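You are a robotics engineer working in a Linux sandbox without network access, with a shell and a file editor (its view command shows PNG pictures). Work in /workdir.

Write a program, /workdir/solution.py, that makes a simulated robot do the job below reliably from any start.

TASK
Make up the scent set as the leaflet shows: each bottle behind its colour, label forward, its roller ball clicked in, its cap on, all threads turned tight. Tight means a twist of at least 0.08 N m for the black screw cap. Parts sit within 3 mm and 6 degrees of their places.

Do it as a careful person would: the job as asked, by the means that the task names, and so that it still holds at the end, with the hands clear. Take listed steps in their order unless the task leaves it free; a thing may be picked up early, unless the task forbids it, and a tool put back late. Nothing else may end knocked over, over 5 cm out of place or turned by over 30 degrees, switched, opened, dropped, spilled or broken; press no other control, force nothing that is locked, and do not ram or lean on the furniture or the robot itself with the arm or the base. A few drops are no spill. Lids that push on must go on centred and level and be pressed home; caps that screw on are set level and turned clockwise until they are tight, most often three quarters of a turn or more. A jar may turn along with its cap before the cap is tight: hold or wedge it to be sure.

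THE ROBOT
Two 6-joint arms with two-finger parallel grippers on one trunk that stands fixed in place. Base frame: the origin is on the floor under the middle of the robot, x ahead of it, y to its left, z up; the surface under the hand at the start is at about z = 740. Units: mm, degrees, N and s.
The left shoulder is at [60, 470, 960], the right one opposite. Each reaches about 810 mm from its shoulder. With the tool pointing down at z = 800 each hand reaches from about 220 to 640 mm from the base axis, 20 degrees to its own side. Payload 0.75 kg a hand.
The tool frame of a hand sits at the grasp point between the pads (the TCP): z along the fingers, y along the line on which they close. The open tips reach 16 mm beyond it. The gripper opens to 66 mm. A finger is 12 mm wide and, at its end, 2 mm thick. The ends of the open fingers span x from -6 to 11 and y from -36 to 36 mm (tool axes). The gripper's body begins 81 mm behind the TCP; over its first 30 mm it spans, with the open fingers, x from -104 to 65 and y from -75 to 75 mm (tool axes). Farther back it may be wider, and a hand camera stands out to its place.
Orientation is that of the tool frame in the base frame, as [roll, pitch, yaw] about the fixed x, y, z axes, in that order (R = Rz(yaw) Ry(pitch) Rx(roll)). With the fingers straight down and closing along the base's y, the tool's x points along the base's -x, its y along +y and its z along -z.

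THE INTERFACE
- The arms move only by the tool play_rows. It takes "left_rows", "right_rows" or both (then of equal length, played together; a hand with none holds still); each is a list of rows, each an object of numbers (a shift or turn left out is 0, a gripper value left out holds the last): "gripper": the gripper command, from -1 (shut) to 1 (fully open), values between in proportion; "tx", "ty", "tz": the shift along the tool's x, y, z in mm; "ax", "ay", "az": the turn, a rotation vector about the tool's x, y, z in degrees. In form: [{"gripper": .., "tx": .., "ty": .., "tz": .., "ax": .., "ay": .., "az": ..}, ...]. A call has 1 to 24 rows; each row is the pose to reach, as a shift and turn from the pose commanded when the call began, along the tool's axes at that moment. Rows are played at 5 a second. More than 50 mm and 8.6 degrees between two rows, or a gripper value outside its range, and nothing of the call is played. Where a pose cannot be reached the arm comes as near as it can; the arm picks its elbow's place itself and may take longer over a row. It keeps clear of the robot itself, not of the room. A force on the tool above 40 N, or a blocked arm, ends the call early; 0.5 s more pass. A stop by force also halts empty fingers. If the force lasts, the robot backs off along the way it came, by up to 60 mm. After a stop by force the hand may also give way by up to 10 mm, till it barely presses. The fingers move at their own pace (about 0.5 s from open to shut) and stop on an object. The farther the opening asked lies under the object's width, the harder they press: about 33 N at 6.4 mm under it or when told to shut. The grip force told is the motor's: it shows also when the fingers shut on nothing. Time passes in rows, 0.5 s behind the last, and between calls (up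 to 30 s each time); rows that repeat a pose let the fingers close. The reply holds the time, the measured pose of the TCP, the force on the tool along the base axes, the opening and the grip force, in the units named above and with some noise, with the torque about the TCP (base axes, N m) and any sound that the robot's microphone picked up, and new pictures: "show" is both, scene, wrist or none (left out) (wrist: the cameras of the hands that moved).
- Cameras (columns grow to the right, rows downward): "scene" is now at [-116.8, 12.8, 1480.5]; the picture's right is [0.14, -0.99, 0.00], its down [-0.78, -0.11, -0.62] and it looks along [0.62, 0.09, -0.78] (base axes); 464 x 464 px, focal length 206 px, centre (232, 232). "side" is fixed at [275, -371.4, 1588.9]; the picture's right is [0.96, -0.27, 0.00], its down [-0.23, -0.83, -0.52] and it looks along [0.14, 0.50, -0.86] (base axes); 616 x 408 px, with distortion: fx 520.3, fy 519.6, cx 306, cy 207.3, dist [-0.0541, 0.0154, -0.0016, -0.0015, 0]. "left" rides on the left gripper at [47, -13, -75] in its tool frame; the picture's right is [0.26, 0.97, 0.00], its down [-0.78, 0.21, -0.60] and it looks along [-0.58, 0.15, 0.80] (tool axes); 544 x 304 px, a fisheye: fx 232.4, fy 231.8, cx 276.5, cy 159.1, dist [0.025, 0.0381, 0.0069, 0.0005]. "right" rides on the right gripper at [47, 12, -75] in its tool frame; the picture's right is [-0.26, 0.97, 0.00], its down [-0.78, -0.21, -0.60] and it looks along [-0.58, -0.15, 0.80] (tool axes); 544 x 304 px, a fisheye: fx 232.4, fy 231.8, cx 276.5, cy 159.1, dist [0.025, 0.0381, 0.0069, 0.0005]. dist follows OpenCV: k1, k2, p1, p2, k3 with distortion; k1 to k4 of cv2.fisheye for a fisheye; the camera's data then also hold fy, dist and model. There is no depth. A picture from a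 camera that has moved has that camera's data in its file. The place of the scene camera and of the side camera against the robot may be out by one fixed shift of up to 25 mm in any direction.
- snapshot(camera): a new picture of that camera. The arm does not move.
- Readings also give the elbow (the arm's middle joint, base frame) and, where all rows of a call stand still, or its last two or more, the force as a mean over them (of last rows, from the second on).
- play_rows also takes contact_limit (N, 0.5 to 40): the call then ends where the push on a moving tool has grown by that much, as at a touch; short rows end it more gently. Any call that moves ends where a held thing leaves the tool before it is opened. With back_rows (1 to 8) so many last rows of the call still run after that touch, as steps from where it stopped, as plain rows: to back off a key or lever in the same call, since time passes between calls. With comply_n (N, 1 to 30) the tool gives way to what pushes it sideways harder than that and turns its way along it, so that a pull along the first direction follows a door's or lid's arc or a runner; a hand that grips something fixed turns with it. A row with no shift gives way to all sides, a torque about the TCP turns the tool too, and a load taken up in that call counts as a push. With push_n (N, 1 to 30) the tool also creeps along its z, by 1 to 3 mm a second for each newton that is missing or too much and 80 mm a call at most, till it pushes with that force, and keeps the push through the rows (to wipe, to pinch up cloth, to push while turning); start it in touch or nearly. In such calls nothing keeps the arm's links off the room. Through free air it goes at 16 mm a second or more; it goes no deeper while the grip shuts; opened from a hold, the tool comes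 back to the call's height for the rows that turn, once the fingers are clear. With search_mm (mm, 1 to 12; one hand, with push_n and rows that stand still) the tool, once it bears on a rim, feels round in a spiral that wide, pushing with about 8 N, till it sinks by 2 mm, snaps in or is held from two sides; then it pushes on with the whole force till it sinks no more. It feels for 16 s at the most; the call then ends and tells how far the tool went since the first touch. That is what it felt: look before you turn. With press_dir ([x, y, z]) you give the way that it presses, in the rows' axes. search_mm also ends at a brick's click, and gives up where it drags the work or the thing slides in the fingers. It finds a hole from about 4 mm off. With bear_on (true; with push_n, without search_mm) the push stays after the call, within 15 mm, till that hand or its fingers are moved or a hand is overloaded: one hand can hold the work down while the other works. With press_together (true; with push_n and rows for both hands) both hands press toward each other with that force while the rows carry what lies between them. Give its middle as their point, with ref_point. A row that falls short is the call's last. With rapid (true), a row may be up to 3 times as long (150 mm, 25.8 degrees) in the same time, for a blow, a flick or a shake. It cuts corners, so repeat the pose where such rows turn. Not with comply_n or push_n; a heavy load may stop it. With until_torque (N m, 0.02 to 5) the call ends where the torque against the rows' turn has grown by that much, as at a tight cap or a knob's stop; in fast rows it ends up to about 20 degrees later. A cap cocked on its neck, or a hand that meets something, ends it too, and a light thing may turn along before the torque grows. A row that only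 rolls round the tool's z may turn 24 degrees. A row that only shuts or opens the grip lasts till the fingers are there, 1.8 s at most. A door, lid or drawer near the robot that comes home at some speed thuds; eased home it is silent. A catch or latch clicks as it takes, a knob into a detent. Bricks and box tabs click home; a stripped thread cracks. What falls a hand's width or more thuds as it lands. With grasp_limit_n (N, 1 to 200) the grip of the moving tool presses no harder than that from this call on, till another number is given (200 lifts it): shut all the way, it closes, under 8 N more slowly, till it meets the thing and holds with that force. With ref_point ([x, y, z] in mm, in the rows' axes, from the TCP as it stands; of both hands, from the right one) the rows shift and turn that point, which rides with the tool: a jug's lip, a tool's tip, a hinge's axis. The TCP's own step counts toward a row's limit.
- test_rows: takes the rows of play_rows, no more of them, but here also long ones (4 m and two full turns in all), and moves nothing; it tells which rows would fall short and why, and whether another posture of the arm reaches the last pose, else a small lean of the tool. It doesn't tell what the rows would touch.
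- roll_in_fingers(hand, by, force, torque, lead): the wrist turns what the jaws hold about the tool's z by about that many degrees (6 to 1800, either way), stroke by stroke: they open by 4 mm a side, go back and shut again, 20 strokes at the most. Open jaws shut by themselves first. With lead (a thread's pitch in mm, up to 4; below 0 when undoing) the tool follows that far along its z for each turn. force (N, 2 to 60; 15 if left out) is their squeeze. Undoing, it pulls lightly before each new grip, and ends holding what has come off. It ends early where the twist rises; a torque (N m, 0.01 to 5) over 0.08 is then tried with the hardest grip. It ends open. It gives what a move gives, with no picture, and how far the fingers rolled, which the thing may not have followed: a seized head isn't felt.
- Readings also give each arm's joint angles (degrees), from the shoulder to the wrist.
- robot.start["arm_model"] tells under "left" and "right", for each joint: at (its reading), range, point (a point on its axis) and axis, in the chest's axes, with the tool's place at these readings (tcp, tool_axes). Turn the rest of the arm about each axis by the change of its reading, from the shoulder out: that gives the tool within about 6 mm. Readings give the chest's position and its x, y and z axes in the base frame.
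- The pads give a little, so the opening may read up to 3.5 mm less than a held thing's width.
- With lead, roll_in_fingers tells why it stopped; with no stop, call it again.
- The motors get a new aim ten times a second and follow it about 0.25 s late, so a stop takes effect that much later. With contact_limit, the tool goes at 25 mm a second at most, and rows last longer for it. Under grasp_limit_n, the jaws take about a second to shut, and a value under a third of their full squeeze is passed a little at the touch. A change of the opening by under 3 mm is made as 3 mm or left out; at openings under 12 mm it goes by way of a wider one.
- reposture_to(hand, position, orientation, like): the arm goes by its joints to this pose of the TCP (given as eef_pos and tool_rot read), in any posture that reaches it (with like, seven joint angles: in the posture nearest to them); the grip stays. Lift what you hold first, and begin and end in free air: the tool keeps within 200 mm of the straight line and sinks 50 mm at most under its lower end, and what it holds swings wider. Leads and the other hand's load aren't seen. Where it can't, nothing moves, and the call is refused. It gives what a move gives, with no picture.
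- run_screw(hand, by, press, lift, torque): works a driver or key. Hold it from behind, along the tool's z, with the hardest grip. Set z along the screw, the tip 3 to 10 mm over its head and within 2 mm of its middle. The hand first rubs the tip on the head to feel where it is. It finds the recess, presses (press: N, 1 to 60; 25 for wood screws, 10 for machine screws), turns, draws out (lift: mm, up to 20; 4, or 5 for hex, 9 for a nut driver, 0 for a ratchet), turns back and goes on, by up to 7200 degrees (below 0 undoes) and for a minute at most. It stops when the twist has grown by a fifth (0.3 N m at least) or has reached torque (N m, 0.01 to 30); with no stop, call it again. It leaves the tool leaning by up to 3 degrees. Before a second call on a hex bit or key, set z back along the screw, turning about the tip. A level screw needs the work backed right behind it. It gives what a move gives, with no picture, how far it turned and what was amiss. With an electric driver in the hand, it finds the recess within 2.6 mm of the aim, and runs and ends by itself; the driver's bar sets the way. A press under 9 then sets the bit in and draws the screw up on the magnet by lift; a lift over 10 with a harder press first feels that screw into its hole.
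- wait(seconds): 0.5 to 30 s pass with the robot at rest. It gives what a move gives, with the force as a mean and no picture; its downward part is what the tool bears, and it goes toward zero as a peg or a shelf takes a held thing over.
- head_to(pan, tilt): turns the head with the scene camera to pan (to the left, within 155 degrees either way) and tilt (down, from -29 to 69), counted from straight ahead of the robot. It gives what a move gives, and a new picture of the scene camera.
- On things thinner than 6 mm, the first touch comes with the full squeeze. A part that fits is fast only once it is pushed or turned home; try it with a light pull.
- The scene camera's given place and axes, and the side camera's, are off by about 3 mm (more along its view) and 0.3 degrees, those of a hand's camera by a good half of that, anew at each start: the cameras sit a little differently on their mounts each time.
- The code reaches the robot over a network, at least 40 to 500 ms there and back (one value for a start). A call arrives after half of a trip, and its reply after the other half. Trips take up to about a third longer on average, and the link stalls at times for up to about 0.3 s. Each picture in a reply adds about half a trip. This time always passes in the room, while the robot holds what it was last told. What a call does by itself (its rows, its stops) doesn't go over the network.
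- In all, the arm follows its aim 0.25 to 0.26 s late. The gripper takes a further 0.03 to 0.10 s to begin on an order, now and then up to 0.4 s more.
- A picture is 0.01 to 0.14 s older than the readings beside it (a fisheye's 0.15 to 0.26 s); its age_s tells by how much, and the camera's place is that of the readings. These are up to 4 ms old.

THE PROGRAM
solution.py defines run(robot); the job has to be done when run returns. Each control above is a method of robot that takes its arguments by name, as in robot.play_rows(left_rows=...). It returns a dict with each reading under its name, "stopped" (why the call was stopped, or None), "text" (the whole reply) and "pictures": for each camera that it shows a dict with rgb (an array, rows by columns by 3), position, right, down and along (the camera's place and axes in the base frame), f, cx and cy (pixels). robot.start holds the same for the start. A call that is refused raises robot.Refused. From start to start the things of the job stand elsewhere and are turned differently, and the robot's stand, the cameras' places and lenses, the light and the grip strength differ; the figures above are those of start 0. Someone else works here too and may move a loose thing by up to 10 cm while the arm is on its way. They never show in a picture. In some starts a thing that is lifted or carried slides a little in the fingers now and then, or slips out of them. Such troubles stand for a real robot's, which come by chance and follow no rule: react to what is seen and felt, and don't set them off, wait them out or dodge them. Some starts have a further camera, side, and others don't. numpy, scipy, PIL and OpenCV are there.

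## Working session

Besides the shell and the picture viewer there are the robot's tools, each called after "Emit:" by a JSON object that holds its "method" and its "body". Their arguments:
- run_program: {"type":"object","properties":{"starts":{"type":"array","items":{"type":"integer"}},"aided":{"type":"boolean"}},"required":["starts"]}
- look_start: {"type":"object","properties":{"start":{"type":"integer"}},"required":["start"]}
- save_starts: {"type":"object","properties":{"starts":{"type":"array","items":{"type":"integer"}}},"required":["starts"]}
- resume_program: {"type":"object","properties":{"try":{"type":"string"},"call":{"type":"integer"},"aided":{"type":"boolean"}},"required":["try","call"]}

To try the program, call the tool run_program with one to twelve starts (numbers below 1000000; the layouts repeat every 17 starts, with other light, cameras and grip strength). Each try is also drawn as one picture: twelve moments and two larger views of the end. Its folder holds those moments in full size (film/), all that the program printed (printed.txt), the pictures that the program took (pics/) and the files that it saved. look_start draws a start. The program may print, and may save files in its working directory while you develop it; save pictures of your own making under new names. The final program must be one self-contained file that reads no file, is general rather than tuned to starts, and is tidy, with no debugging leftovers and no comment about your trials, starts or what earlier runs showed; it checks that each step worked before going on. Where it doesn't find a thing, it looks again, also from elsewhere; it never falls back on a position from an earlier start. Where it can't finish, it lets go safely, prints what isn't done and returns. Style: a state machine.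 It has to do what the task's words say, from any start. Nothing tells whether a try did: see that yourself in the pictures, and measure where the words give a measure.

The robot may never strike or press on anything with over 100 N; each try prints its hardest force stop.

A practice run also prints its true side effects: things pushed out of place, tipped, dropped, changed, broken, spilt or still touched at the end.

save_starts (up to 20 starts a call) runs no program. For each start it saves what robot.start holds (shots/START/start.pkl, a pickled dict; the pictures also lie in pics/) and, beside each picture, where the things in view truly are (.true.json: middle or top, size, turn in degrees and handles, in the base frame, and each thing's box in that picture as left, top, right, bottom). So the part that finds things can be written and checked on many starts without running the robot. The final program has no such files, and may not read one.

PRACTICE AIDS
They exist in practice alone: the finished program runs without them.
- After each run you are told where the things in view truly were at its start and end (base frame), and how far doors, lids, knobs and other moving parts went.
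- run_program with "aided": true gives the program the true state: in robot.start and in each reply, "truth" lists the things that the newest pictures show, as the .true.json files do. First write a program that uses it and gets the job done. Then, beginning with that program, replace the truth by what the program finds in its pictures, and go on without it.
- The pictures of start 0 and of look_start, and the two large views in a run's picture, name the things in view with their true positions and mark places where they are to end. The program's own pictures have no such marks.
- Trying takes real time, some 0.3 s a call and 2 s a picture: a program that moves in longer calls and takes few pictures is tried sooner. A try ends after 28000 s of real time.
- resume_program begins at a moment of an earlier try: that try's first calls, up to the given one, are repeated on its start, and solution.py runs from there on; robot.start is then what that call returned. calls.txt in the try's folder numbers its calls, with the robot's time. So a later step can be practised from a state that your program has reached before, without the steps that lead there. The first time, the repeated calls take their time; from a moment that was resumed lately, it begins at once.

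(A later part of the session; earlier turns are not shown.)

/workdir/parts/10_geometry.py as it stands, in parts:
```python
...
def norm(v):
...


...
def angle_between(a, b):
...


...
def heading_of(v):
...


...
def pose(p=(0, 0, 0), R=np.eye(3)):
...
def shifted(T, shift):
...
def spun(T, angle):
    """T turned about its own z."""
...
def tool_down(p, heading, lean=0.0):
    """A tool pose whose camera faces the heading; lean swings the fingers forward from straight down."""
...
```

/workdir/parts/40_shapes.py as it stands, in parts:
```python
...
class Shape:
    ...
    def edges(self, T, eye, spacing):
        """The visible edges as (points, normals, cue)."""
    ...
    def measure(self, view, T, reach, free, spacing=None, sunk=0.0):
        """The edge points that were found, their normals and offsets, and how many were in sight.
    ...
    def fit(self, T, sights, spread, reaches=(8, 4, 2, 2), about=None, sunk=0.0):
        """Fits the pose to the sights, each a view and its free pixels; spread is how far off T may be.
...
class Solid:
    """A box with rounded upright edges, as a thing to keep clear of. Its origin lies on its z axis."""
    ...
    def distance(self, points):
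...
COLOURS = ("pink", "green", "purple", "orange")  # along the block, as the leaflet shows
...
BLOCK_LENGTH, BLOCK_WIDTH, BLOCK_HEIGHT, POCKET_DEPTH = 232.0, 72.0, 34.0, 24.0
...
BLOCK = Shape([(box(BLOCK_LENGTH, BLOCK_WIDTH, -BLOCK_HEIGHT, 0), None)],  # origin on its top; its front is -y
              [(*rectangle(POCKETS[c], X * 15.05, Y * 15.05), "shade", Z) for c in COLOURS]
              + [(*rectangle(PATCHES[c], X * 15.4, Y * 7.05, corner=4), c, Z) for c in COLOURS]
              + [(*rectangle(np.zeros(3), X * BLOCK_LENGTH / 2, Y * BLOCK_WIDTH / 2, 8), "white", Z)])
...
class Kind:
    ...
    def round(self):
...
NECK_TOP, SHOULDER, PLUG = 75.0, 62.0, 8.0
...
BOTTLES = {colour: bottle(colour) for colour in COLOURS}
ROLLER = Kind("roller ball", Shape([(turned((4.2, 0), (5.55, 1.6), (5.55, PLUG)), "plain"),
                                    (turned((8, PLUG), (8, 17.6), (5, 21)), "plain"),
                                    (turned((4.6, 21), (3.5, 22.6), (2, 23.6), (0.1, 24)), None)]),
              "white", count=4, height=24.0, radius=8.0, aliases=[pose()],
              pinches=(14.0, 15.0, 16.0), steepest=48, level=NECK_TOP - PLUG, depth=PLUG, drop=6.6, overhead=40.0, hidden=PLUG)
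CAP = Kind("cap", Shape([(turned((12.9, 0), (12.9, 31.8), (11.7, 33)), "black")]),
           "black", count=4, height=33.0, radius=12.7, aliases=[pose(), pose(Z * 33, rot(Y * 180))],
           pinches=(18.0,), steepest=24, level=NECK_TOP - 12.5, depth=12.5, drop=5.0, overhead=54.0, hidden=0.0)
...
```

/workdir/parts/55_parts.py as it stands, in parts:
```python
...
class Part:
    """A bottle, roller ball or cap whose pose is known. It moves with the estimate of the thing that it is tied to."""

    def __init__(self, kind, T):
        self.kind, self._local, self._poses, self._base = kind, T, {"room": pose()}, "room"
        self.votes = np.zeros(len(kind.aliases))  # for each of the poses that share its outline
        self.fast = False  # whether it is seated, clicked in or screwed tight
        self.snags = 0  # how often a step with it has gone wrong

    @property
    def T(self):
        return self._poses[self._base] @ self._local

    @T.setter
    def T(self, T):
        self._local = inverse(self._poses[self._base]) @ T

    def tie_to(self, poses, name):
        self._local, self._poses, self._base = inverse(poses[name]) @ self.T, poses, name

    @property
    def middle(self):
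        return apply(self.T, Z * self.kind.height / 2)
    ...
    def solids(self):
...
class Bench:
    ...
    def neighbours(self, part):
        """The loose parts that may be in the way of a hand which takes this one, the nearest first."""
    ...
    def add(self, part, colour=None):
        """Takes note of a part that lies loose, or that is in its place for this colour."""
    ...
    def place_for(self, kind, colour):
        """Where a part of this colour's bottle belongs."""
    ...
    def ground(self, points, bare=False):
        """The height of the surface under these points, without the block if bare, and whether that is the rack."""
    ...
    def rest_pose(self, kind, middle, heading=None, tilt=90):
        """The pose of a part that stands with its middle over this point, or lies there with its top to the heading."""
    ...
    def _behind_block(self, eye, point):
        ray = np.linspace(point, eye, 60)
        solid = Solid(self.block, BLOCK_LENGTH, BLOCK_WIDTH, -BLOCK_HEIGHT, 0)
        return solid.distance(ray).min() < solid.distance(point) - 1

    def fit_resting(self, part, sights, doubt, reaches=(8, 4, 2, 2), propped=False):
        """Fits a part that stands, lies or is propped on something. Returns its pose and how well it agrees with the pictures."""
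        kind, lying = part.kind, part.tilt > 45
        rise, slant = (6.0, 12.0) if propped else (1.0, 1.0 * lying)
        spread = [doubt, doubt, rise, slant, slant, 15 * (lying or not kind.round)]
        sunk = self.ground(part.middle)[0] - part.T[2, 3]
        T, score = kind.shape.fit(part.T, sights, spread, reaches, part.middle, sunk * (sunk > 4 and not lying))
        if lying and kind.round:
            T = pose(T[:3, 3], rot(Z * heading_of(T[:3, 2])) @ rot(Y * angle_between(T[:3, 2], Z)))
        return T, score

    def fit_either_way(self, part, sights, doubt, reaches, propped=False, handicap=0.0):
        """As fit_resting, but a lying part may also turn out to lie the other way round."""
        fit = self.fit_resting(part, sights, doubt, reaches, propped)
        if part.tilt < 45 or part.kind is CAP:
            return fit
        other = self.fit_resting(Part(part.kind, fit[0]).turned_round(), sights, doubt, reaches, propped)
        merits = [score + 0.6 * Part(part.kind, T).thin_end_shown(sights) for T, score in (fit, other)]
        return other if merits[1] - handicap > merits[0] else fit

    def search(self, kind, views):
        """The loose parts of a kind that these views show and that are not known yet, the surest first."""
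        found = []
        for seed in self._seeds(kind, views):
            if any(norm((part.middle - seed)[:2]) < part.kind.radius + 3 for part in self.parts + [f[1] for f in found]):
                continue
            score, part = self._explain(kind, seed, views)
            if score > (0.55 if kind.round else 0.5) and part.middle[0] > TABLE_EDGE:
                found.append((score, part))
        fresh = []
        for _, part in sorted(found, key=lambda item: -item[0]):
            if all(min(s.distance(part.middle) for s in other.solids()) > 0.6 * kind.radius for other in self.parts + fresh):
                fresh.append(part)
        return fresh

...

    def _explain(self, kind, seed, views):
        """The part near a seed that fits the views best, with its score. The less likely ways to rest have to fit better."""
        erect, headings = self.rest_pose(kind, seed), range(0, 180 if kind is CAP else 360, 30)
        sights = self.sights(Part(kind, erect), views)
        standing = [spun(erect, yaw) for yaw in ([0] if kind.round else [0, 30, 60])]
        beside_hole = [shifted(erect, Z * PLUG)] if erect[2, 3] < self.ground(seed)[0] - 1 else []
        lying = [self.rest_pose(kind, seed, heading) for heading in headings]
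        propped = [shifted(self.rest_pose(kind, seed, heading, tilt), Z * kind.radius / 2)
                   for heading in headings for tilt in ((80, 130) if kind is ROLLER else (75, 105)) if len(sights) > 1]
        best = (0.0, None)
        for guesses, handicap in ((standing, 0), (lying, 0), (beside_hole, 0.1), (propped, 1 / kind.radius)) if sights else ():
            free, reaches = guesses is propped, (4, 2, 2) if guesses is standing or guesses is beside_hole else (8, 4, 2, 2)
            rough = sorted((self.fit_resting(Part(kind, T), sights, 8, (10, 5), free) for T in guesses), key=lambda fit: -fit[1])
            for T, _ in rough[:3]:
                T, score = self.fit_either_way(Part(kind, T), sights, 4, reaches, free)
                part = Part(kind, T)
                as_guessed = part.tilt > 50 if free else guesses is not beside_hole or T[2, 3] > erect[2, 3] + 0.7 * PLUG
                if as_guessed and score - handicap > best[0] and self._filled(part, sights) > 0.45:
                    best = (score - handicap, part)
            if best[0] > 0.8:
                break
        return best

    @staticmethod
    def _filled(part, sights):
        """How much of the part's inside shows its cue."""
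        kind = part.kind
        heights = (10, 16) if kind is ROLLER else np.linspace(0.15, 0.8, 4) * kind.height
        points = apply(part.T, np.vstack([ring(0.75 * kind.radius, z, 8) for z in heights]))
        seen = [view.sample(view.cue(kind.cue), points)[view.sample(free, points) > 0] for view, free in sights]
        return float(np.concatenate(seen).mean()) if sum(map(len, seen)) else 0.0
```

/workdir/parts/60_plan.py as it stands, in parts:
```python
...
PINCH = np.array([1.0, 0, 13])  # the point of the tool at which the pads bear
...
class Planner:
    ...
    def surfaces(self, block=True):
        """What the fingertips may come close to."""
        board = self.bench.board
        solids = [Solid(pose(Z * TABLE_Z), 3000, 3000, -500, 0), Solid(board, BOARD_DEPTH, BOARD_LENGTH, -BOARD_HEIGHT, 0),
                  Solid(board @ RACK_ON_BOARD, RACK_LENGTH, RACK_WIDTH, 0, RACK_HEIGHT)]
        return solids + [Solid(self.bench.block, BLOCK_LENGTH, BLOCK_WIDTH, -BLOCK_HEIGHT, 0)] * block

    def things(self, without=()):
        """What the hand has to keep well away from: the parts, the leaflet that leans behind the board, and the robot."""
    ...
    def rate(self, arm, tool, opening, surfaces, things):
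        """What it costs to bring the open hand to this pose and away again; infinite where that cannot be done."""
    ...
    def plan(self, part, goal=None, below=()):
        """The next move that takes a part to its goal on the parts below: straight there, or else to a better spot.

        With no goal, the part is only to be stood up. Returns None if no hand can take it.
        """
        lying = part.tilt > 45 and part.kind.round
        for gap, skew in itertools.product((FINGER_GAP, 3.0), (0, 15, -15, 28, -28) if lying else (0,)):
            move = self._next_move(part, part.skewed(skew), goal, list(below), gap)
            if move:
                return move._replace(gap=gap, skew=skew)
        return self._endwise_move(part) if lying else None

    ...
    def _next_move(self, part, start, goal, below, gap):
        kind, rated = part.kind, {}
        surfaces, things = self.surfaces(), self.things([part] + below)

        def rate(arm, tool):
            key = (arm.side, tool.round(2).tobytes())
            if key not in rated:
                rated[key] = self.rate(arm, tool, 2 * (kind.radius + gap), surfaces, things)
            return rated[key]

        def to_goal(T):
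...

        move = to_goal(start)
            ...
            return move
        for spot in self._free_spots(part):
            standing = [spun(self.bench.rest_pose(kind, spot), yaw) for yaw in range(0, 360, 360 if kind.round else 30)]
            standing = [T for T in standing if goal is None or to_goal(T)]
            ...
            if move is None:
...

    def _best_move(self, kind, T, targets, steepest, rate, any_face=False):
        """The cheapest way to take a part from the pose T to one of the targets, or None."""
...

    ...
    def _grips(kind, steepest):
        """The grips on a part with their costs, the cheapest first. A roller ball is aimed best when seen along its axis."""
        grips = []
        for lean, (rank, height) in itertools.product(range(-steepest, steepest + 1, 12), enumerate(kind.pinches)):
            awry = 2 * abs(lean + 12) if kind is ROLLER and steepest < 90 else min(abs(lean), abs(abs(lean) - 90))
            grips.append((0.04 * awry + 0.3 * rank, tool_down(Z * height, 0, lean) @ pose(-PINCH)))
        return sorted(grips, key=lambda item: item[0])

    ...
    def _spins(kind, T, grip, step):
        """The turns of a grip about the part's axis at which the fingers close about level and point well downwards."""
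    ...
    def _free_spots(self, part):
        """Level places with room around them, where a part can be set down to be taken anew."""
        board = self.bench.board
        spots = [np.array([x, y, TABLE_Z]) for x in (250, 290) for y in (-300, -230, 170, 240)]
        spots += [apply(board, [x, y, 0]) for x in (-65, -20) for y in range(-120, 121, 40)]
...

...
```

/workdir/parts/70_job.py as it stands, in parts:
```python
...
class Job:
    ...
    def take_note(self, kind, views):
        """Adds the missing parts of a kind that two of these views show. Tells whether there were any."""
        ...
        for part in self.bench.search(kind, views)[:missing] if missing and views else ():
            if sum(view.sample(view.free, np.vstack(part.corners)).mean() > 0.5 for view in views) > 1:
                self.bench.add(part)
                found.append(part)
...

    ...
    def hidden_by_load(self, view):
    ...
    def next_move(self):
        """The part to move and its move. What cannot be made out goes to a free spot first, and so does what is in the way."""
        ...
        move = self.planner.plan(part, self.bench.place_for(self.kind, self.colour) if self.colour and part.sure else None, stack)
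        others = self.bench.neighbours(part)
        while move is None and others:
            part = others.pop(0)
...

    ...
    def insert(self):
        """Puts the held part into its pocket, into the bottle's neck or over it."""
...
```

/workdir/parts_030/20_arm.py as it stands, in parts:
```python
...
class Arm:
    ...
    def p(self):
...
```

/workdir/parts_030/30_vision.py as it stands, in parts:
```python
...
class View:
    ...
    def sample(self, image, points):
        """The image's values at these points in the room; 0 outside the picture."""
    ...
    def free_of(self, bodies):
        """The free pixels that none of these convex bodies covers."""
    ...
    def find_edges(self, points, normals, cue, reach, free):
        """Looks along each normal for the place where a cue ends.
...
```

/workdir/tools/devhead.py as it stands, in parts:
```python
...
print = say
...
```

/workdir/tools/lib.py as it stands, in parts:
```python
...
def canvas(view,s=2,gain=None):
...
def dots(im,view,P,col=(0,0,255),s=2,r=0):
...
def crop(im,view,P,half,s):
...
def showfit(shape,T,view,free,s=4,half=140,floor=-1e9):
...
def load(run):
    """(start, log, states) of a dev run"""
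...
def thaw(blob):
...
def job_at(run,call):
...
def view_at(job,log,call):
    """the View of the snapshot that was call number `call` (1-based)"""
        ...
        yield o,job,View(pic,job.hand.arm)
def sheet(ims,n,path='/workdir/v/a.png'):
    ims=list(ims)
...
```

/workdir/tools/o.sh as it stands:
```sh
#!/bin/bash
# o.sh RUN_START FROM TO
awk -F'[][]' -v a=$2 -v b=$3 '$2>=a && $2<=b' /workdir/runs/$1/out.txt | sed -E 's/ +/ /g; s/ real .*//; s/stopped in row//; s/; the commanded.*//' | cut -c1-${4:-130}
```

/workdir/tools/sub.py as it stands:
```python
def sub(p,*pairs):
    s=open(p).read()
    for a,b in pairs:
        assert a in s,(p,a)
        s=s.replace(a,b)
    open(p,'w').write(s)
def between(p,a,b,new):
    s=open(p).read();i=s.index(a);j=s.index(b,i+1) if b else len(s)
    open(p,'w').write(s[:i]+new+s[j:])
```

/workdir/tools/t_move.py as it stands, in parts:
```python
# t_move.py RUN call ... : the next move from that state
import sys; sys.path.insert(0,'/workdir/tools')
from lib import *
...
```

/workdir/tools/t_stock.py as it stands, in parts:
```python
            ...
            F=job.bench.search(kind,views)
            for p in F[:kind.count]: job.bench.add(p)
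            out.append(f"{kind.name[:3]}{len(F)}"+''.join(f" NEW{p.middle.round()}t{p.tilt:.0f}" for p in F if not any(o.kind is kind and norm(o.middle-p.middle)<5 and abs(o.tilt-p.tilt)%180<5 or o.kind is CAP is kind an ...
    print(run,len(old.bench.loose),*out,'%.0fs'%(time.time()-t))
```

```bash
cd /workdir; cat > /tmp/p.py <<'EOF'
import sys; sys.path.insert(0,'/workdir/tools')
from sub import *
f='/workdir/parts/60_plan.py'
between(f,'        for spot in self._free_spots(part):\n            standing','    def _best_move(','''        spots, standing = self._free_spots(part), []
        for spot in spots:
            here = [spun(self.bench.rest_pose(kind, spot), yaw) for yaw in range(0, 360, 360 if kind.round else 30)]
            here = [T for T in here if goal is None or to_goal(T)]
            move, standing = self._best_move(kind, start, here, 144, rate), standing + here[:3]
            if move:
                return move
        for spot in spots:
            lying = [self.bench.rest_pose(kind, spot, heading) for heading in range(0, 360, 45)]
            later = [T for T in standing if norm(T[:2, 3] - spot[:2]) > 35][:8]
            lying = [T for T in lying if self._best_move(kind, T, later, 144, rate)]
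            move = self._best_move(kind, start, lying, 144, rate, any_face=True)
            if move:
                return move
        return None

''')
sub(f,('''        grips = []
        for lean, (rank, height) in itertools.product(range(-steepest, steepest + 1, 12), enumerate(kind.pinches)):''',
'''        grips, leans = [], [lean for lean in (*range(-144, 145, 12), -42, 42) if abs(lean) <= steepest]
        for lean, (rank, height) in itertools.product(leans, enumerate(kind.pinches)):'''))
f='/workdir/parts/55_parts.py'
between(f,'    def _explain(','    @staticmethod\n    def _filled','''    def _ways_to_rest(self, kind, seed):
        """Guesses at the pose of a part near a seed, the usual ones first, each lot with its handicap and whether it is propped."""
        erect, headings = self.rest_pose(kind, seed), range(0, 180 if kind is CAP else 360, 30)
        yield [spun(erect, yaw) for yaw in ([0] if kind.round else [0, 30, 60])], 0.0, False
        yield [self.rest_pose(kind, seed, heading) for heading in headings], 0.0, False
        if kind is not ROLLER:
            yield [shifted(self.rest_pose(kind, seed, heading, tilt), Z * 7) for heading in headings
                   for tilt in (75, 105)], 0.15 if kind is CAP else 0.07, True
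        elif self.ground(seed)[1]:
            yield [shifted(erect, Z * PLUG)], 0.12, False  # on the rack, beside a hole
        else:
            yield [shifted(self.rest_pose(kind, seed, heading, 130), Z * 2.5) for heading in headings], 0.05, False  # on its ball

    def _explain(self, kind, seed, views):
        """The part near a seed that fits the views best, with its score."""
        sights, best = self.sights(Part(kind, self.rest_pose(kind, seed)), views), (0.0, None)
        for guesses, handicap, propped in self._ways_to_rest(kind, seed):
            if best[0] > 0.8 or len(sights) <= propped:
                break
            first = Part(kind, guesses[0])
            rough = sorted((self.fit_resting(Part(kind, T), sights, 8, (10, 5), propped) for T in guesses), key=lambda fit: -fit[1])
            for T, _ in rough[:3]:
                T, score = self.fit_either_way(Part(kind, T), sights, 4, (8, 4, 2, 2) if first.lying else (4, 2, 2), propped)
                part = Part(kind, T)
                at_rest = abs(part.tilt - 90) < 40 if propped else not handicap or abs(part.middle[2] - first.middle[2]) < 2.5
                if at_rest and score - handicap > best[0] and self._filled(part, sights) > 0.45:
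                    best = (score - handicap, part)
        return best

''')
sub(f,('''    @property
    def corners(self):''','''    @property
    def lying(self):
        return 45 < self.tilt < 160

    @property
    def corners(self):'''),
('if part.tilt < 45 or part.kind is CAP:','if abs(part.tilt - 90) > 30 or part.kind is CAP:'),
('kind, lying = part.kind, part.tilt > 45','kind, lying = part.kind, part.lying'))
sub('/workdir/parts/60_plan.py',('lying = part.tilt > 45 and part.kind.round','lying = part.lying and part.kind.round'))
f='/workdir/parts/70_job.py'
sub(f,('''        others = self.bench.neighbours(part)
''','''        others = self.bench.neighbours(part) if self.colour and part.snags else []
'''))
EOF
python3 /tmp/p.py; grep -n "tilt" parts/70_job.py parts/6*.py | cut -c1-170;  python3 tools/t_move.py 031_start213 313 030_start203 314 030_start187 155 030_start205 149 030_start209 680 030_start190 304 029_start203 122 2>&1 | cut -c1-250 | tail -20
```

```text
parts/70_job.py:72:            self.part = min(parts, key=lambda part: part.middle[0] + 2 * part.tilt + 300 * part.snags)
parts/70_job.py:83:                if self.part.kind is self.kind and self.part.tilt > 45 and not self.part.snags and self.tried("fetch") < 12:
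parts/70_job.py:184:            print("found", kind.name, part.middle, round(part.tilt), part.votes)
parts/70_job.py:234:        if score < (0.55 if part.kind.round or part.tilt < 45 else 0.42):  # a lying bottle's sides mirror the table
parts/70_job.py:310:            if part.sure or part.tilt > 45 and part.kind is not CAP:
parts/70_job.py:350:        if part.tilt > 45 and self.tried("fetch") < 4 and hand.see_held(hand.look()) < 0.4:
parts/65_hand.py:233:        tilt = turn_of(poses["block"][:3, :3] @ rot(-Z * heading_of(poses["block"][:3, 0])))
parts/65_hand.py:250:                goal = pose([*goal[:2], 0], rot(tilt * (1 - index / len(path))) @ rot(Z * goal[2]))
Traceback (most recent call last):
  File "/workdir/tools/t_move.py", line 10, in <module>
    p,m=job.next_move()
        ~~~~~~~~~~~~~^^
  File "/workdir/parts/70_job.py", line 331, in next_move
    raise Trouble(f"the {self.kind.name} cannot be taken in a grip that will do")
lib.Trouble: the roller ball cannot be taken in a grip that will do
```

```bash
cd /workdir; sed -i 's/self.part.tilt > 45 and not/self.part.lying and not/; s/if part.kind.round or part.tilt < 45 else 0.42/if part.kind.round or not part.lying else 0.42/; s/or part.tilt > 45 and part.kind is not CAP/or part.lying and part.kind is not CAP/; s/if part.tilt > 45 and self.tried/if part.lying and self.tried/' parts/70_job.py; python3 - <<'EOF' | head -50
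import sys; sys.path.insert(0,'/workdir/tools')
from lib import *
job,log=job_at('031_start213',313);p=job.part;P=job.planner;B=job.bench;kind=p.kind
goal=B.place_for(kind,job.colour)
S,T=P.surfaces(),P.things([p]+B.stacks[job.colour]);rate=lambda arm,tool:P.rate(arm,tool,2*p.kind.radius+12,S,T)
def grips(X_): return sorted({(arm.side[0],round(angle_between(g[:3,2],-Z)*np.sign(g[0,2]))) for (b,g) in P._grips(p.kind,144) for arm in job.arms for s in P._spins(p.kind,X_,g,15) if rate(arm,spun(X_,s)@g)<np.inf})
def f(G): return ' '.join(a+str([g for s,g in G if s==a]) for a in 'lr')
print(f(grips(p.T)))
for spot in P._free_spots(p)[::3]:
    st=B.rest_pose(kind,spot);print(spot.round(),f([g for g in grips(st) if abs(g[1])>30]))
    for h in range(0,360,90): print('   ',h,f(grips(B.rest_pose(kind,spot,h))))
EOF
```

```text
l[] r[-120, -108, -96]
[446. -19. 752.] l[-42, -36, 36, 42, 48] r[36, 42, 48]
    0 l[-120, -108, 108, 120] r[-120, -108, -96, 96, 108, 120]
    90 l[-72, -60, 60, 72] r[-108, -96, 96, 108, 120]
    180 l[-72, -60, 72] r[-84, -72, -60, 72, 84]
    270 l[-120, -108, 108, 120] r[-84, -72, -60, 72, 84]
[397.  16. 752.] l[-42, -36, 36, 42, 48] r[-42, -36, 36, 42, 48]
    0 l[-84, 84, 96, 108] r[96, 108]
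    90 l[-96, -84, -72, -60, 60, 72, 84, 96] r[-132, -120, -108, -96, 96, 108, 120]
    180 l[-96, -84, -72, 96] r[-84, -72]
    270 l[-120, -108, -96, -84, 84, 96, 108, 120] r[-84, -72, -60, 48, 60, 72, 84]
[290. 170. 740.] l[-36, 36, 42, 48] r[36]
    0 l[-84, -72, -60, 60, 72, 84, 96] r[]
    90 l[-108, -96, -84, -72, -60, 60, 72, 84, 96, 108, 120] r[120]
    180 l[-120, -108, -96, -84, 96, 108, 120] r[]
    270 l[-120, -108, -96, -84, -72, -60, 84, 96, 108, 120] r[-60]
```

```bash
cd /workdir; cat > /tmp/p.py <<'EOF'
import sys; sys.path.insert(0,'/workdir/tools')
from sub import *
f='/workdir/parts/60_plan.py'
sub(f,('''            grips.append((0.04 * awry + 0.3 * rank, tool_down(Z * height, 0, lean) @ pose(-PINCH)))''',
'''            pinch = PINCH + 2 * X * (abs(lean) == 42)  # which keeps the fingertips off the table beside a lying part
            grips.append((0.04 * awry + 0.3 * rank, tool_down(Z * height, 0, lean) @ pose(-pinch)))'''))
sub('/workdir/tools/t_move.py',('    p,m=job.next_move()','    job.part.snags=1;p,m=job.next_move()'))
EOF
python3 /tmp/p.py; python3 tools/t_move.py 031_start213 313 030_start203 314 030_start187 155 030_start205 149 030_start209 680 030_start190 304 029_start203 122 031_start214 238 031_start214 106 2>&1 | grep -v found | sed 's/  */ /g' | cut -c1-250 | tail -20; N=1 M=9 python3 tools/t_search.py 031_start216 030_start205 030_start190| grep roller | cut -c1-200
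```

```text
031_start213 recover roller ball [465. -45.96 760.04] True -> roller ball [465. -45.96 760.04] right w 16.0 tool z [ 0.15 0.27 -0.95] y 0.0 to [445.59 -30.84 759.98] [0. 1. 0.] 5.2s
030_start203 recover roller ball [558.37 -77.5 761.14] True -> cap [ 525.26 -104.57 769.75] right w 25.4 tool z [ 0.18 0.1 -0.98] y -0.0 to [ 290. -230. 740.] [0. 0. 1.] 1.3s
030_start187 find purple bottle [362.14 106.89 766.58] False -> purple bottle [362.14 106.89 766.58] left w 28.0 tool z [-0.28 -0.61 -0.74] y 0.25 to [290. 170. 740.] [0. 0. 1.] 2.8s
030_start205 find purple bottle [331.32 81.9 766.53] True -> purple bottle [331.32 81.9 766.53] left w 28.0 tool z [ 0.3 -0. -0.95] y -0.0 to [290. 170. 740.] [0. 0. 1.] 3.0s
030_start209 recover cap [349.16 -59.84 750.21] False -> cap [349.16 -59.84 750.21] right w 25.4 tool z [-0.09 0.05 -0.99] y -0.0 to [ 290. -213.5 752.7] [-0. -1. 0.] 0.6s
030_start190 find roller ball [487.45 -37.29 775.93] True -> roller ball [487.45 -37.29 775.93] right w 16.0 tool z [ 0.18 0.1 -0.98] y -0.0 to [271.68 -51.93 816.19] [0.02 0. 1. ] 5.2s
Traceback (most recent call last):
 File "/workdir/tools/t_move.py", line 10, in <module>
 job.part.snags=1;p,m=job.next_move()
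 ~~~~~~~~~~~~~^^
 File "/workdir/parts/70_job.py", line 331, in next_move
 raise Trouble(f"the {self.kind.name} cannot be taken in a grip that will do")
lib.Trouble: the green bottle cannot be taken in a grip that will do
start190 304 roller ball 4.7s | [([487.0, -37.0, 776.0], 0, 21, 0.84)] | true [([485.0, -43.0, 776.0], 0)]
start205 592 roller ball 5.1s | [] | true [([454.0, -100.0, 763.0], 130), ([447.0, -97.0, 763.0], 130)]
start205 599 roller ball 5.7s | [([416.0, -75.0, 760.0], 90, -7, 0.68)] | true [([422.0, -87.0, 763.0], 130), ([414.0, -84.0, 763.0], 130)]
start216 234 roller ball 5.1s | [] | true [([345.0, -22.0, 750.0], 130), ([343.0, -15.0, 750.0], 130)]
start216 241 roller ball 2.2s | [] | true [([335.0, 17.0, 750.0], 130), ([333.0, 24.0, 750.0], 130)]
start216 248 roller ball 4.7s | [([335.0, 46.0, 748.0], 90, -40, 0.56)] | true [([328.0, 47.0, 750.0], 130), ([326.0, 54.0, 750.0], 130)]
```

```bash
cd /workdir; python3 - <<'EOF' | head -50
import sys; sys.path.insert(0,'/workdir/tools')
from sub import *
sub('/workdir/parts/60_plan.py',('> 35][:8]','> 35]'),('self._best_move(kind, T, later, 144, rate)]','self._best_move(kind, T, later, 144, rate, any_face=True)]'))
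from lib import *
ims=[]
for run,calls in (('031_start216',(234,236,238,245,250,252)),('030_start205',(594,596,601,603))):
    job,log=job_at(run,calls[0])
    for c in calls:
        v=view_at(job,log,c);t=time.time();F=job.bench.search(ROLLER,[v]);tr=[t_ for t_ in log[c-1][2]['truth'] if 'roller' in t_['name'] and t_['tilt']>100]
        print(c,log[c-1][2].get('time'),'%.1fs'%(time.time()-t),[(p.middle.round().tolist(),round(p.tilt),round(heading_of(p.T[:3,2])),round(float(job.bench.fit_resting(p,job.bench.sights(p,[v]),1,(2,))[1]),2)) for p in F],tr and tr[0]['centre'])
        ims.append(crop(canvas(v,4),v,tr[0]['centre'],90,4))
cv2.imwrite('/workdir/v/a.png',np.vstack([np.hstack(ims[:5]),np.hstack(ims[5:])]))
EOF
python3 tools/t_move.py 029_start203 122 031_start214 238 031_start214 106 2>&1 | grep -v found | sed 's/  */ /g' | cut -c1-250 | tail -8
```

```text
234 None 2.8s [([352.0, -30.0, 748.0], 90, 116, 0.95)] [345.0, -22.0, 750.0]
236 None 2.7s [([346.0, -21.0, 748.0], 90, 135, 0.52)] [343.0, -15.0, 750.0]
238 None 2.6s [([349.0, -16.0, 750.0], 130, 115, 0.79)] [341.0, -8.0, 750.0]
245 None 0.1s [([340.0, 22.0, 750.0], 130, 110, 0.75)] [332.0, 31.0, 750.0]
250 None 2.5s [([335.0, 46.0, 748.0], 90, -40, 0.56)] [326.0, 54.0, 750.0]
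252 None 2.2s [] [324.0, 61.0, 750.0]
594 None 2.4s [([454.0, -92.0, 762.0], 130, 162, 0.74)] [447.0, -97.0, 763.0]
596 None 2.5s [([447.0, -90.0, 762.0], 130, 45, 0.82)] [438.0, -94.0, 763.0]
601 None 2.4s [([421.0, -77.0, 760.0], 90, -162, 0.82)] [414.0, -84.0, 763.0]
603 None 2.0s [([411.0, -74.0, 760.0], 90, -104, 0.75)] [406.0, -81.0, 763.0]
029_start203 find green bottle [350.15 36.01 750.82] False -> green bottle [350.15 36.01 750.82] left w 28.0 tool z [-0.09 0.01 -1. ] y 0.0 to [252.5 170. 754. ] [1. 0. 0.] 3.4s
Traceback (most recent call last):
 File "/workdir/tools/t_move.py", line 10, in <module>
 job.part.snags=1;p,m=job.next_move()
 ~~~~~~~~~~~~~^^
 File "/workdir/parts/70_job.py", line 331, in next_move
 raise Trouble(f"the {self.kind.name} cannot be taken in a grip that will do")
lib.Trouble: the cap cannot be taken in a grip that will do
```

View /workdir/v/a.png

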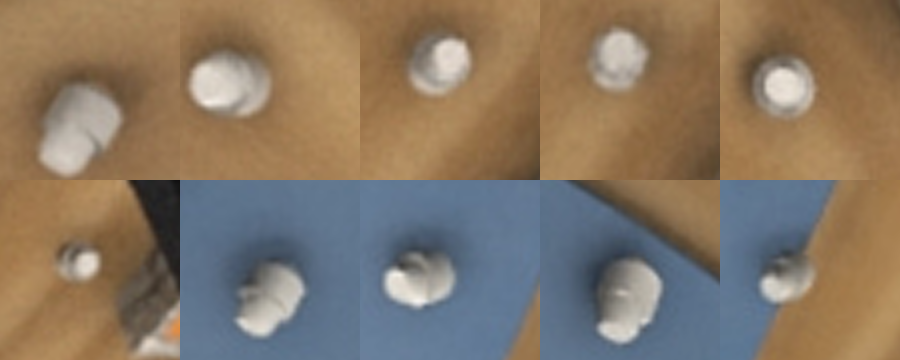

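```bash
cd /workdir; sed -i 's/for y in (-300, -230, 170, 240)\]/for y in (-370, -300, -230, 170, 240)]/' parts/60_plan.py; cat tools/t_plan.py | head -40; (python3 tools/t_stock.py 029 031 > /tmp/a.txt &  python3 tools/t_stock.py 028 030 > /tmp/b.txt; wait); cat /tmp/a.txt /tmp/b.txt | sed 's/pin1 gre1 pur1 ora1//; s/  */ /g' | cut -c5-170 | grep NEW
```

```text
exec(open('/workdir/tools/lib.py').read())
def world(n):
    r=fake(n);arms=[Arm(r,s) for s in('left','right')];S=Survey(arms);B=Bench(S);tr=truth(n)
    for t in tr:
        if 'board' in t['name']: S.poses['board']=upright([*t['centre'][:2],753],(t['yaw']+45)%90-45)
        if 'marble' in t['name']: S.poses['block']=upright([*t['centre'][:2],787],t['yaw'])
    for t in tr:
        k=CAP if 'cap' in t['name'] else ROLLER if 'roller' in t['name'] else BOTTLES.get(t['name'].split()[0]) if 'bottle' in t['name'] else None
        if k and not any(norm((p.middle-t['centre'])[:2])<6 for p in B.loose):
            B.loose.append(Part(k,B.rest_pose(k,t['centre'],t['yaw']+90) if t.get('tilt',0)>45 else spun(B.rest_pose(k,t['centre']),t['yaw'])))
    return arms,S,B,Planner(B,arms)
if __name__=='__main__':
  for n in map(int,sys.argv[1:]):
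    arms,S,B,P=world(n);t0=time.time();s=f'{n} {len(B.loose)}p blk {B.block[:2,3].round()} {heading_of(B.block[:3,0]):.0f}:'
    for p in B.loose:
        for i in range(3):
            if p.tilt<45: break
            m=P.plan(p)
            if m is None: s+=' NONE';break
            p.T=m.target;s+=f' up{m.arm.side[0]}{m.skew:.0f}/{m.gap:.0f}{p.middle[:2].round().astype(int)}'
    for i in range(4):
        path=P.block_path();g=P.block_grip(path)
        if g is None: s+=' NOGRIP';break
        s+=f' {g[0].side[0]} {g[1][:2,3].round()} l{angle_between(-Z,g[1][:3,2]):.0f} {len(g[3])}/{len(path)}'
        S.poses['block']=upright([*g[3][-1][:2],774 if len(g[3])==len(path) else 787],g[3][-1][2])
        if P.block_is_handy(): break
    s+=' %.0fs |'%(time.time()-t0);t0=time.time()
    for lvl in range(3):
        for c in COLOURS:
            k=[BOTTLES[c],ROLLER,CAP][lvl];ps=sorted([p for p in B.loose if p.kind is k],key=lambda p:p.middle[0])
            if not ps: s+=' -';continue
            p=ps[0];goal=B.block@pose(POCKETS[c]+Z*([0,NECK_TOP-PLUG,SHOULDER][lvl]-POCKET_DEPTH));s+=' '
            for i in range(4):
                m=P.plan(p,goal,B.stacks[c])
                if m is None: s+='NONE';break
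                s+=f'{m.arm.side[0]}{np.degrees(np.arctan2(m.grip[2,0],-m.grip[2,2])):.0f}';p.T=m.target
                if norm(p.T[:3,3]-goal[:3,3])<1: break
            B.loose.remove(p);p.T=goal;B.stacks[c].append(p)
        s+=' |'
    print(s,'%.0fs'%(time.time()-t0),flush=True)
start187 12 cap7 NEW[453. 82. 765.]t90 NEW[536. 103. 765.]t90 NEW[496. 93. 765.]t90 rol4 12s
start188 12 cap4 rol4 pin1 gre1 pur1 ora2 NEW[430. 112. 800.]t90 13s
start190 12 cap5 NEW[526. 204. 803.]t0 rol4 14s
start194 12 cap5 NEW[476. 64. 797.]t90 rol4 16s
start195 12 cap5 NEW[476. 106. 765.]t90 rol4 15s
start211 12 cap6 NEW[474. 63. 797.]t90 NEW[489. 50. 765.]t90 rol4 pin2 NEW[640. 512. 773.]t72 gre1 pur1 ora1 13s
start212 12 cap5 NEW[479. 103. 765.]t90 rol4 16s
start214 12 cap4 rol4 NEW[ 424. -126. 767.]t0 15s
start215 12 cap5 NEW[567. -55. 766.]t90 rol4 12s
start216 12 cap4 rol5 NEW[535. 144. 793.]t90 12s
start189 12 cap6 NEW[585. 59. 765.]t90 NEW[580. 89. 799.]t90 rol4 13s
start201 11 cap4 rol4 NEW[392. -84. 760.]t90 15s
start187 12 cap8 NEW[429. 76. 765.]t90 NEW[536. 103. 765.]t90 NEW[511. 97. 765.]t90 NEW[479. 89. 765.]t90 rol4 14s
start190 12 cap5 NEW[524. 207. 799.]t90 rol4 14s
start205 12 cap4 rol4 pin1 gre1 pur1 ora2 NEW[430. 113. 800.]t90 15s
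```

```bash
cd /workdir; cat > /tmp/f.py <<'EOF'
import sys; sys.path.insert(0,'/workdir/tools')
import lib
from lib import *
lib.print=lambda *a:None
ims=[]
for run in sys.argv[2:]:
    st,log,S=load(run)
    (a,n,blob),(b,_,after)=[(s,e) for s,e in zip(S,S[1:]) if s[1]=='take_stock'][0]
    job=thaw(after);calls=[c for c in range(a+1,b+1) if log[c-1][0]=='snapshot']
    for side in ('left','right'):
        views=[view_at(job,log,c) for c in calls if log[c-1][1]['camera']==side]
        for kind in (*BOTTLES.values(),CAP,ROLLER):
            for p in job.bench.search(kind,views):
                s=job.bench.sights(p,views);seen=sum(view.sample(view.free, np.vstack(p.corners)).mean() > 0.5 for view in views)
                per=[round(float(kind.shape.fit(p.T,[x],np.zeros(6),(2,))[1]),2) for x in s]
                print(run[-3:],kind.name[:3],p.middle.round(),round(p.tilt),'score %.2f filled %.2f'%(job.bench.fit_resting(p,s,1,(2,))[1],job.bench._filled(p,s)),seen,per,[round(norm(v.eye-p.middle)) for v,f in s])
                if seen>1: ims.append(showfit(kind.shape,p.T,*s[int(np.argmax(per))],3,80))
ims+=[ims[0]*0]*(-len(ims)%6)
cv2.imwrite(sys.argv[1],np.vstack([np.hstack(ims[i:i+6]) for i in range(0,len(ims),6)]))
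EOF
(python3 /tmp/f.py /tmp/a.png 029_start187 029_start188 029_start190 031_start211 > /tmp/a.txt & python3 /tmp/f.py /tmp/b.png 031_start215 031_start216 028_start189 029_start194 > /tmp/b.txt; wait); cat /tmp/a.txt /tmp/b.txt | sed 's/  */ /g' | head -50; python3 -c "
import cv2,numpy as np
cv2.imwrite('/workdir/v/a.png',np.vstack([i for i in (cv2.imread('/tmp/a.png'),cv2.imread('/tmp/b.png')) if i is not None]))"
```

```text
187 cap [530. 162. 765.] 90 score 0.60 filled 0.91 1 [0.61, 0.53] [345, 312]
187 cap [413. 139. 765.] 90 score 0.56 filled 0.84 2 [0.72, 0.25] [349, 271]
187 cap [458. 82. 765.] 90 score 0.67 filled 0.72 2 [0.67] [305]
187 cap [537. 102. 765.] 90 score 0.65 filled 0.95 2 [0.65] [353]
187 cap [507. 94. 765.] 90 score 0.61 filled 0.85 2 [0.61] [334]
188 cap [503. 53. 765.] 90 score 0.47 filled 0.68 2 [0.47] [334]
190 cap [513. 247. 765.] 90 score 0.63 filled 0.91 2 [0.62, 0.64] [318, 277]
190 cap [517. 201. 799.] 90 score 0.50 filled 0.59 1 [0.5] [335]
211 cap [401. 240. 753.] 90 score 0.69 filled 0.58 0 [0.69, 0.0] [325, 257]
211 cap [490. 47. 765.] 90 score 0.76 filled 0.82 1 [0.76, 0.0] [332, 240]Traceback (most recent call last):
  File "/tmp/f.py", line 16, in <module>
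    print(run[-3:],kind.name[:3],p.middle.round(),round(p.tilt),'score %.2f filled %.2f'%(job.bench.fit_resting(p,s,1,(2,))[1],job.bench._filled(p,s)),seen,per,[round(norm(v.eye-p.middle)) for v,f in s])
                                                                                          ~~~~~~~~~~~~~~~~~~~~~^^^^^^^^^^^^
  File "/workdir/parts/55_parts.py", line 180, in fit_resting
    T, score = kind.shape.fit(part.T, sights, spread, reaches, part.middle, sunk * (sunk > 4 and not lying))
               ~~~~~~~~~~~~~~^^^^^^^^^^^^^^^^^^^^^^^^^^^^^^^^^^^^^^^^^^^^^^^^^^^^^^^^^^^^^^^^^^^^^^^^^^^^^^^
  File "/workdir/parts/40_shapes.py", line 107, in fit
    rows, offsets = np.vstack(rows), np.concatenate(offsets)
                    ~~~~~~~~~^^^^^^
    return _nx.concatenate(arrs, 0, dtype=dtype, casting=casting)
           ~~~~~~~~~~~~~~~^^^^^^^^^^^^^^^^^^^^^^^^^^^^^^^^^^^^^^^
ValueError: need at least one array to concatenate
[ WARN:0@0.010] global loadsave.cpp:275 findDecoder imread_('/tmp/b.png'): can't open/read file: check file path/integrity
```

View /workdir/v/a.png

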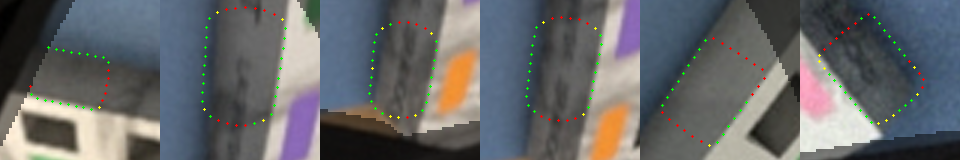

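```bash
cd /workdir; cat > /tmp/p.py <<'EOF'
import sys; sys.path.insert(0,'/workdir/tools')
from sub import *
f='/workdir/parts/55_parts.py'
sub(f,('''    @property
    def placed(self):''','''    @property
    def block_solid(self):
        return Solid(self.block, BLOCK_LENGTH, BLOCK_WIDTH, -BLOCK_HEIGHT, 0)

    @property
    def placed(self):'''),
('''        ray = np.linspace(point, eye, 60)
        solid = Solid(self.block, BLOCK_LENGTH, BLOCK_WIDTH, -BLOCK_HEIGHT, 0)
        return solid.distance(ray).min() < solid.distance(point) - 1
''','''        distances = self.block_solid.distance(np.linspace(point, eye, 60))
        return distances.min() < distances[0] - 1
'''),
('''            if all(min(s.distance(part.middle) for s in other.solids()) > 0.6 * kind.radius for other in self.parts + fresh):
''','''            solids = [solid for other in self.parts + fresh for solid in other.solids()] + [self.block_solid]
            if min(solid.distance(part.middle) for solid in solids) > 0.6 * kind.radius:
'''),
('''        yield [spun(erect, yaw) for yaw in ([0] if kind.round else [0, 30, 60])], 0.0, False
        yield [self.rest_pose(kind, seed, heading) for heading in headings], 0.0, False
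''','''        yield [spun(erect, yaw) for yaw in ([0] if kind.round else [0, 30, 60])], 0.0, False
        yield [self.rest_pose(kind, seed, heading) for heading in headings], 0.0, False
        pocket = min((self.place_for(kind, colour) for colour in COLOURS), key=lambda T: norm(T[:3, 3] - seed))
        if not kind.round and norm((pocket[:3, 3] - seed)[:2]) < 25:
            yield [shifted(pocket, Z * height) for height in (0, 12, 20)], 0.07, True  # wedged in a pocket
'''),
('at_rest = abs(part.tilt - 90) < 40 if propped','at_rest = abs(part.tilt - 90 * first.lying) < 40 if propped'))
sub('/workdir/parts/60_plan.py',('[Solid(self.bench.block, BLOCK_LENGTH, BLOCK_WIDTH, -BLOCK_HEIGHT, 0)] * block','[self.bench.block_solid] * block'))
sub('/workdir/parts/70_job.py',('''            if sum(view.sample(view.free, np.vstack(part.corners)).mean() > 0.5 for view in views) > 1:
''','''            near = [view for view in views if norm(view.eye - part.middle) < 330]
            if sum(view.sample(view.free, np.vstack(part.corners)).mean() > 0.5 for view in near) > 1:
'''))
sub('/workdir/tools/t_stock.py',("for p in F[:kind.count]: job.bench.add(p)","job.take_note(kind,views)"),("len(old.bench.loose),","len(old.bench.loose),len(job.bench.loose),"))
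EOF
python3 /tmp/p.py; (python3 tools/t_stock.py 029 031 > /tmp/a.txt &  python3 tools/t_stock.py 028 030 > /tmp/b.txt; wait); cat /tmp/a.txt /tmp/b.txt | sed 's/pin1 gre1 pur1 ora1//; s/  */ /g' | cut -c5-170 | grep -v "12 12 cap4 rol4 [0-9]*s"
```

```text
start188 12 12 cap4 rol4 pin1 gre1 pur1 ora2 NEW[430. 112. 800.]t90 29s
start190 12 12 cap5 NEW[526. 204. 803.]t0 rol4 30s
start211 12 12 cap5 NEW[474. 63. 797.]t90 rol4 pin2 NEW[640. 512. 773.]t72 gre1 pur1 ora1 26s
start214 12 12 cap4 rol4 NEW[ 424. -126. 767.]t0 28s
start189 12 12 cap5 NEW[580. 89. 799.]t90 rol4 28s
start201 11 11 cap4 rol4 NEW[392. -84. 760.]t90 26s
start190 12 12 cap5 NEW[524. 207. 799.]t90 rol4 28s
start205 12 12 cap4 rol4 pin1 gre1 pur1 ora2 NEW[430. 113. 800.]t90 30s
```

```bash
cd /workdir; (python3 tools/t_plan.py 0 1 2 3 4 5 6 7 8 > /tmp/a.txt 2>&1 &  python3 tools/t_plan.py 9 10 11 12 13 14 15 16 > /tmp/b.txt 2>&1; wait); cat /tmp/a.txt /tmp/b.txt | sed 's/  */ /g' | cut -c1-230
```

```text
0 12p blk [440. 108.] 13: l [-0. 6.] l0 23/23 2s | l-24 l-12 l0 l0 | r12 r12 r12 r12 | r0 r0 r0 r-24 | 4s
1 12p blk [476. 85.] 153: l [ 0. 12.] l0 23/23 1s | l-24 l0 l0 l0 | r12 r12 r12 r12 | r0 r0 r0 r-24 | 4s
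2 12p blk [500. 104.] -15: l [-0. 6.] l0 27/27 1s | l0 l-12 l-12 l-24 | r12 r12 r12 r24 | r-12 r0 r-12 r-24 | 5s
3 12p blk [453. 154.] -143: l [ 0. 12.] l0 24/24 2s | l0 l0 l-12 l-24 | r12 r12 r24 r24 | r-12 r0 r-12 r-24 | 6s
4 12p blk [399. 129.] 166: upr0/6[ 290 -230] upr0/6[ 290 -300] upr0/6[ 250 -300] l [ 0. 12.] l0 23/23 3s | l-24 l0 l0 l0 | r12 r12 r12 r24 | r12 r0 r-12 r-24 | 5s
5 12p blk [419. 76.] -112: l [ 0. 12.] l0 17/17 2s | l0 l-12 l-12 l-24 | r12 r12 r12 r24 | r-12 r0 r-12 r-24 | 6s
6 12p blk [462. 129.] 72: upr0/6[ 290 -230] upr0/6[ 250 -230] upr0/6[ 290 -300] l [-0. 6.] l0 22/22 3s | l-24 l0 l0 l0 | r12 r12 r24 r24 | r0 r0 r-12 r-24 | 5s
7 12p blk [436. 141.] -60: l [ 0. 12.] l0 21/21 2s | l0 l0 l-12 l-24 | r12 r24 r24 r36 | r-12 r-12 r-24 r-24 | 6s
8 12p blk [445. 129.] -163: l [ 0. 12.] l0 25/25 2s | l0 l0 l-12 l-12 | r12 r12 r12 r24 | r-12 r0 r-12 r-24 | 6s
9 12p blk [422. 7.] -5: upr0/6[ 290 -230] l [-0. 7.] l15 22/22 2s | l-24 l0 l0 l0 | r12 r12 r12 r24 | r0 r0 r-12 r-24 | 5s
10 12p blk [469. 46.] -163: upr0/6[ 290 -230] upr0/6[ 250 -230] l [ 0. 11.] l15 23/23 3s | l0 l0 l-12 l-24 | r12 r12 r12 r12 | r-12 r0 r0 r12 | 5s
11 12p blk [459. -47.] 15: r [-25. -21.] l0 21/21 2s | l-24 l0 l0 l0 | r12 r12 r12 r12 | r0 r0 r0 r-24 | 4s
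12 12p blk [433. 111.] 26: l [-0. 6.] l0 22/22 2s | l-24 l0 l0 l0 | r12 r12 r12 r24 | r0 r0 r-12 r-24 | 5s
13 12p blk [455. -31.] 1: upr0/6[ 290 -230] r [-25. -21.] l0 23/23 2s | l-24 l0 l0 l0 | r12 r12 r12 r12 | r0 r0 r0 r-24 | 4s
14 12p blk [396. 85.] -130: upr15/6[ 290 -230] upr0/6[ 250 -230] l [ 0. 12.] l0 17/17 4s | l0 l0 l-12 l-12 | r12 r12 r12 r12 | r-12 r0 r0 r12 | 5s
15 12p blk [365. 122.] -59: upr0/6[ 290 -230] upr0/6[ 250 -230] l [ 0. 12.] l0 18/18 2s | l0 l0 l-12 l-24 | r12 r12 r12 r24 | r-12 r0 r0 r-12 | 6s
16 12p blk [432. 160.] -121: l [ 0. 12.] l0 22/22 2s | l0 l0 l-12 l-24 | r12 r12 r24 r24 | r-12 r-12 r-12 r-24 | 7s
```

```bash
cd /workdir; tools/o.sh 031_start212 355 372 | cut -c1-130 | head -20; grep -h "  block" runs/029*/out.txt runs/03[01]*/out.txt | awk '{print int($3*20)/20}' | sort -n | uniq -c | tr '\n' ';' | sed 's/  */ /g'; echo; for d in runs/031*; do grep -E "dipped|took roller" $d/out.txt | sed 's/\[ */[/g' | awk '/took/{printf " |"; r=1} /dipped/{if(r) printf "."} END{print ""}'; done; python3 - <<'EOF'
import sys; sys.path.insert(0,'/workdir/tools')
from lib import *
ims=[]
for run,c in (('031_start212',368),('030_start209',361)):
    job,log=job_at(run,c-1);v=view_at(job,log,c)
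    hiding=[k for p in job.bench.parts for k in p.corners]+job.hidden_by_load(v);f=v.free_of(hiding)
    T,s=BLOCK.fit(job.bench.block,[(v,f)],[3,3,.7,0,0,1.5]);print(s,BLOCK.measure(v,T,2,f)[3])
    im=canvas(v,1.5);im[cv2.resize(f,im.shape[1::-1],interpolation=0)==0]//=2
    for P,N,cue in BLOCK.edges(T,v.eye,3):
        off,vis,fd=v.find_edges(P,N,cue,2,f);ok=fd&(abs(off)<1.2)
        for m,col in((ok,(0,255,0)),(fd&~ok,(0,255,255)),(vis&~fd,(0,0,255))):
            if m.any(): dots(im,v,P[m],col,1.5,1)
    ims.append(im)
cv2.imwrite('/workdir/v/a.png',np.vstack(ims))
EOF
```

```text
[356] block 0.96 [-0.03 -0.02 0.18 0. 0. -0.06]
[356] stack roller ball 1.0 [-0.42 -0.39 -1.35]
[356] == choose purple t=704
[356] == examine orange t=704
[356] == fetch orange t=704
[359] see roller ball 1.0 [-1.45 1. -0.16 -0.02 0. -1.35]
[363] took roller ball left 14.2 [12.26 0.07 22.79] [11.4 0. 22.37]
[365] held 0.9 0.9 [-0.01 0.2 -0.14 -0.11 0.18 0.3 ]
[365] == insert orange t=720
[368] held 0.95 0.95 [ 0.01 -0.17 0.03 0.1 -0.08 -0.31]
[368] block 0.19 [-1.63 0.2 -0.08 0. 0. -0.17]
[368] Trouble in insert: the block is not where it was
[368] == recover orange t=727
[369] == set_down orange t=729
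 1 0.15; 1 0.3; 5 0.65; 6 0.7; 32 0.75; 40 0.8; 89 0.85; 169 0.9; 446 0.95; 63 1;
 |. | | | |. |. |..
 |. |..... | |. | | |......
 |. | |. |. | |.
 |. |. | |.
 | | | | | | | | | | |...... |. |. |.
 |. |. |. | | |.....
 |. | |. |.
0.1875 3
0.3125 5
```

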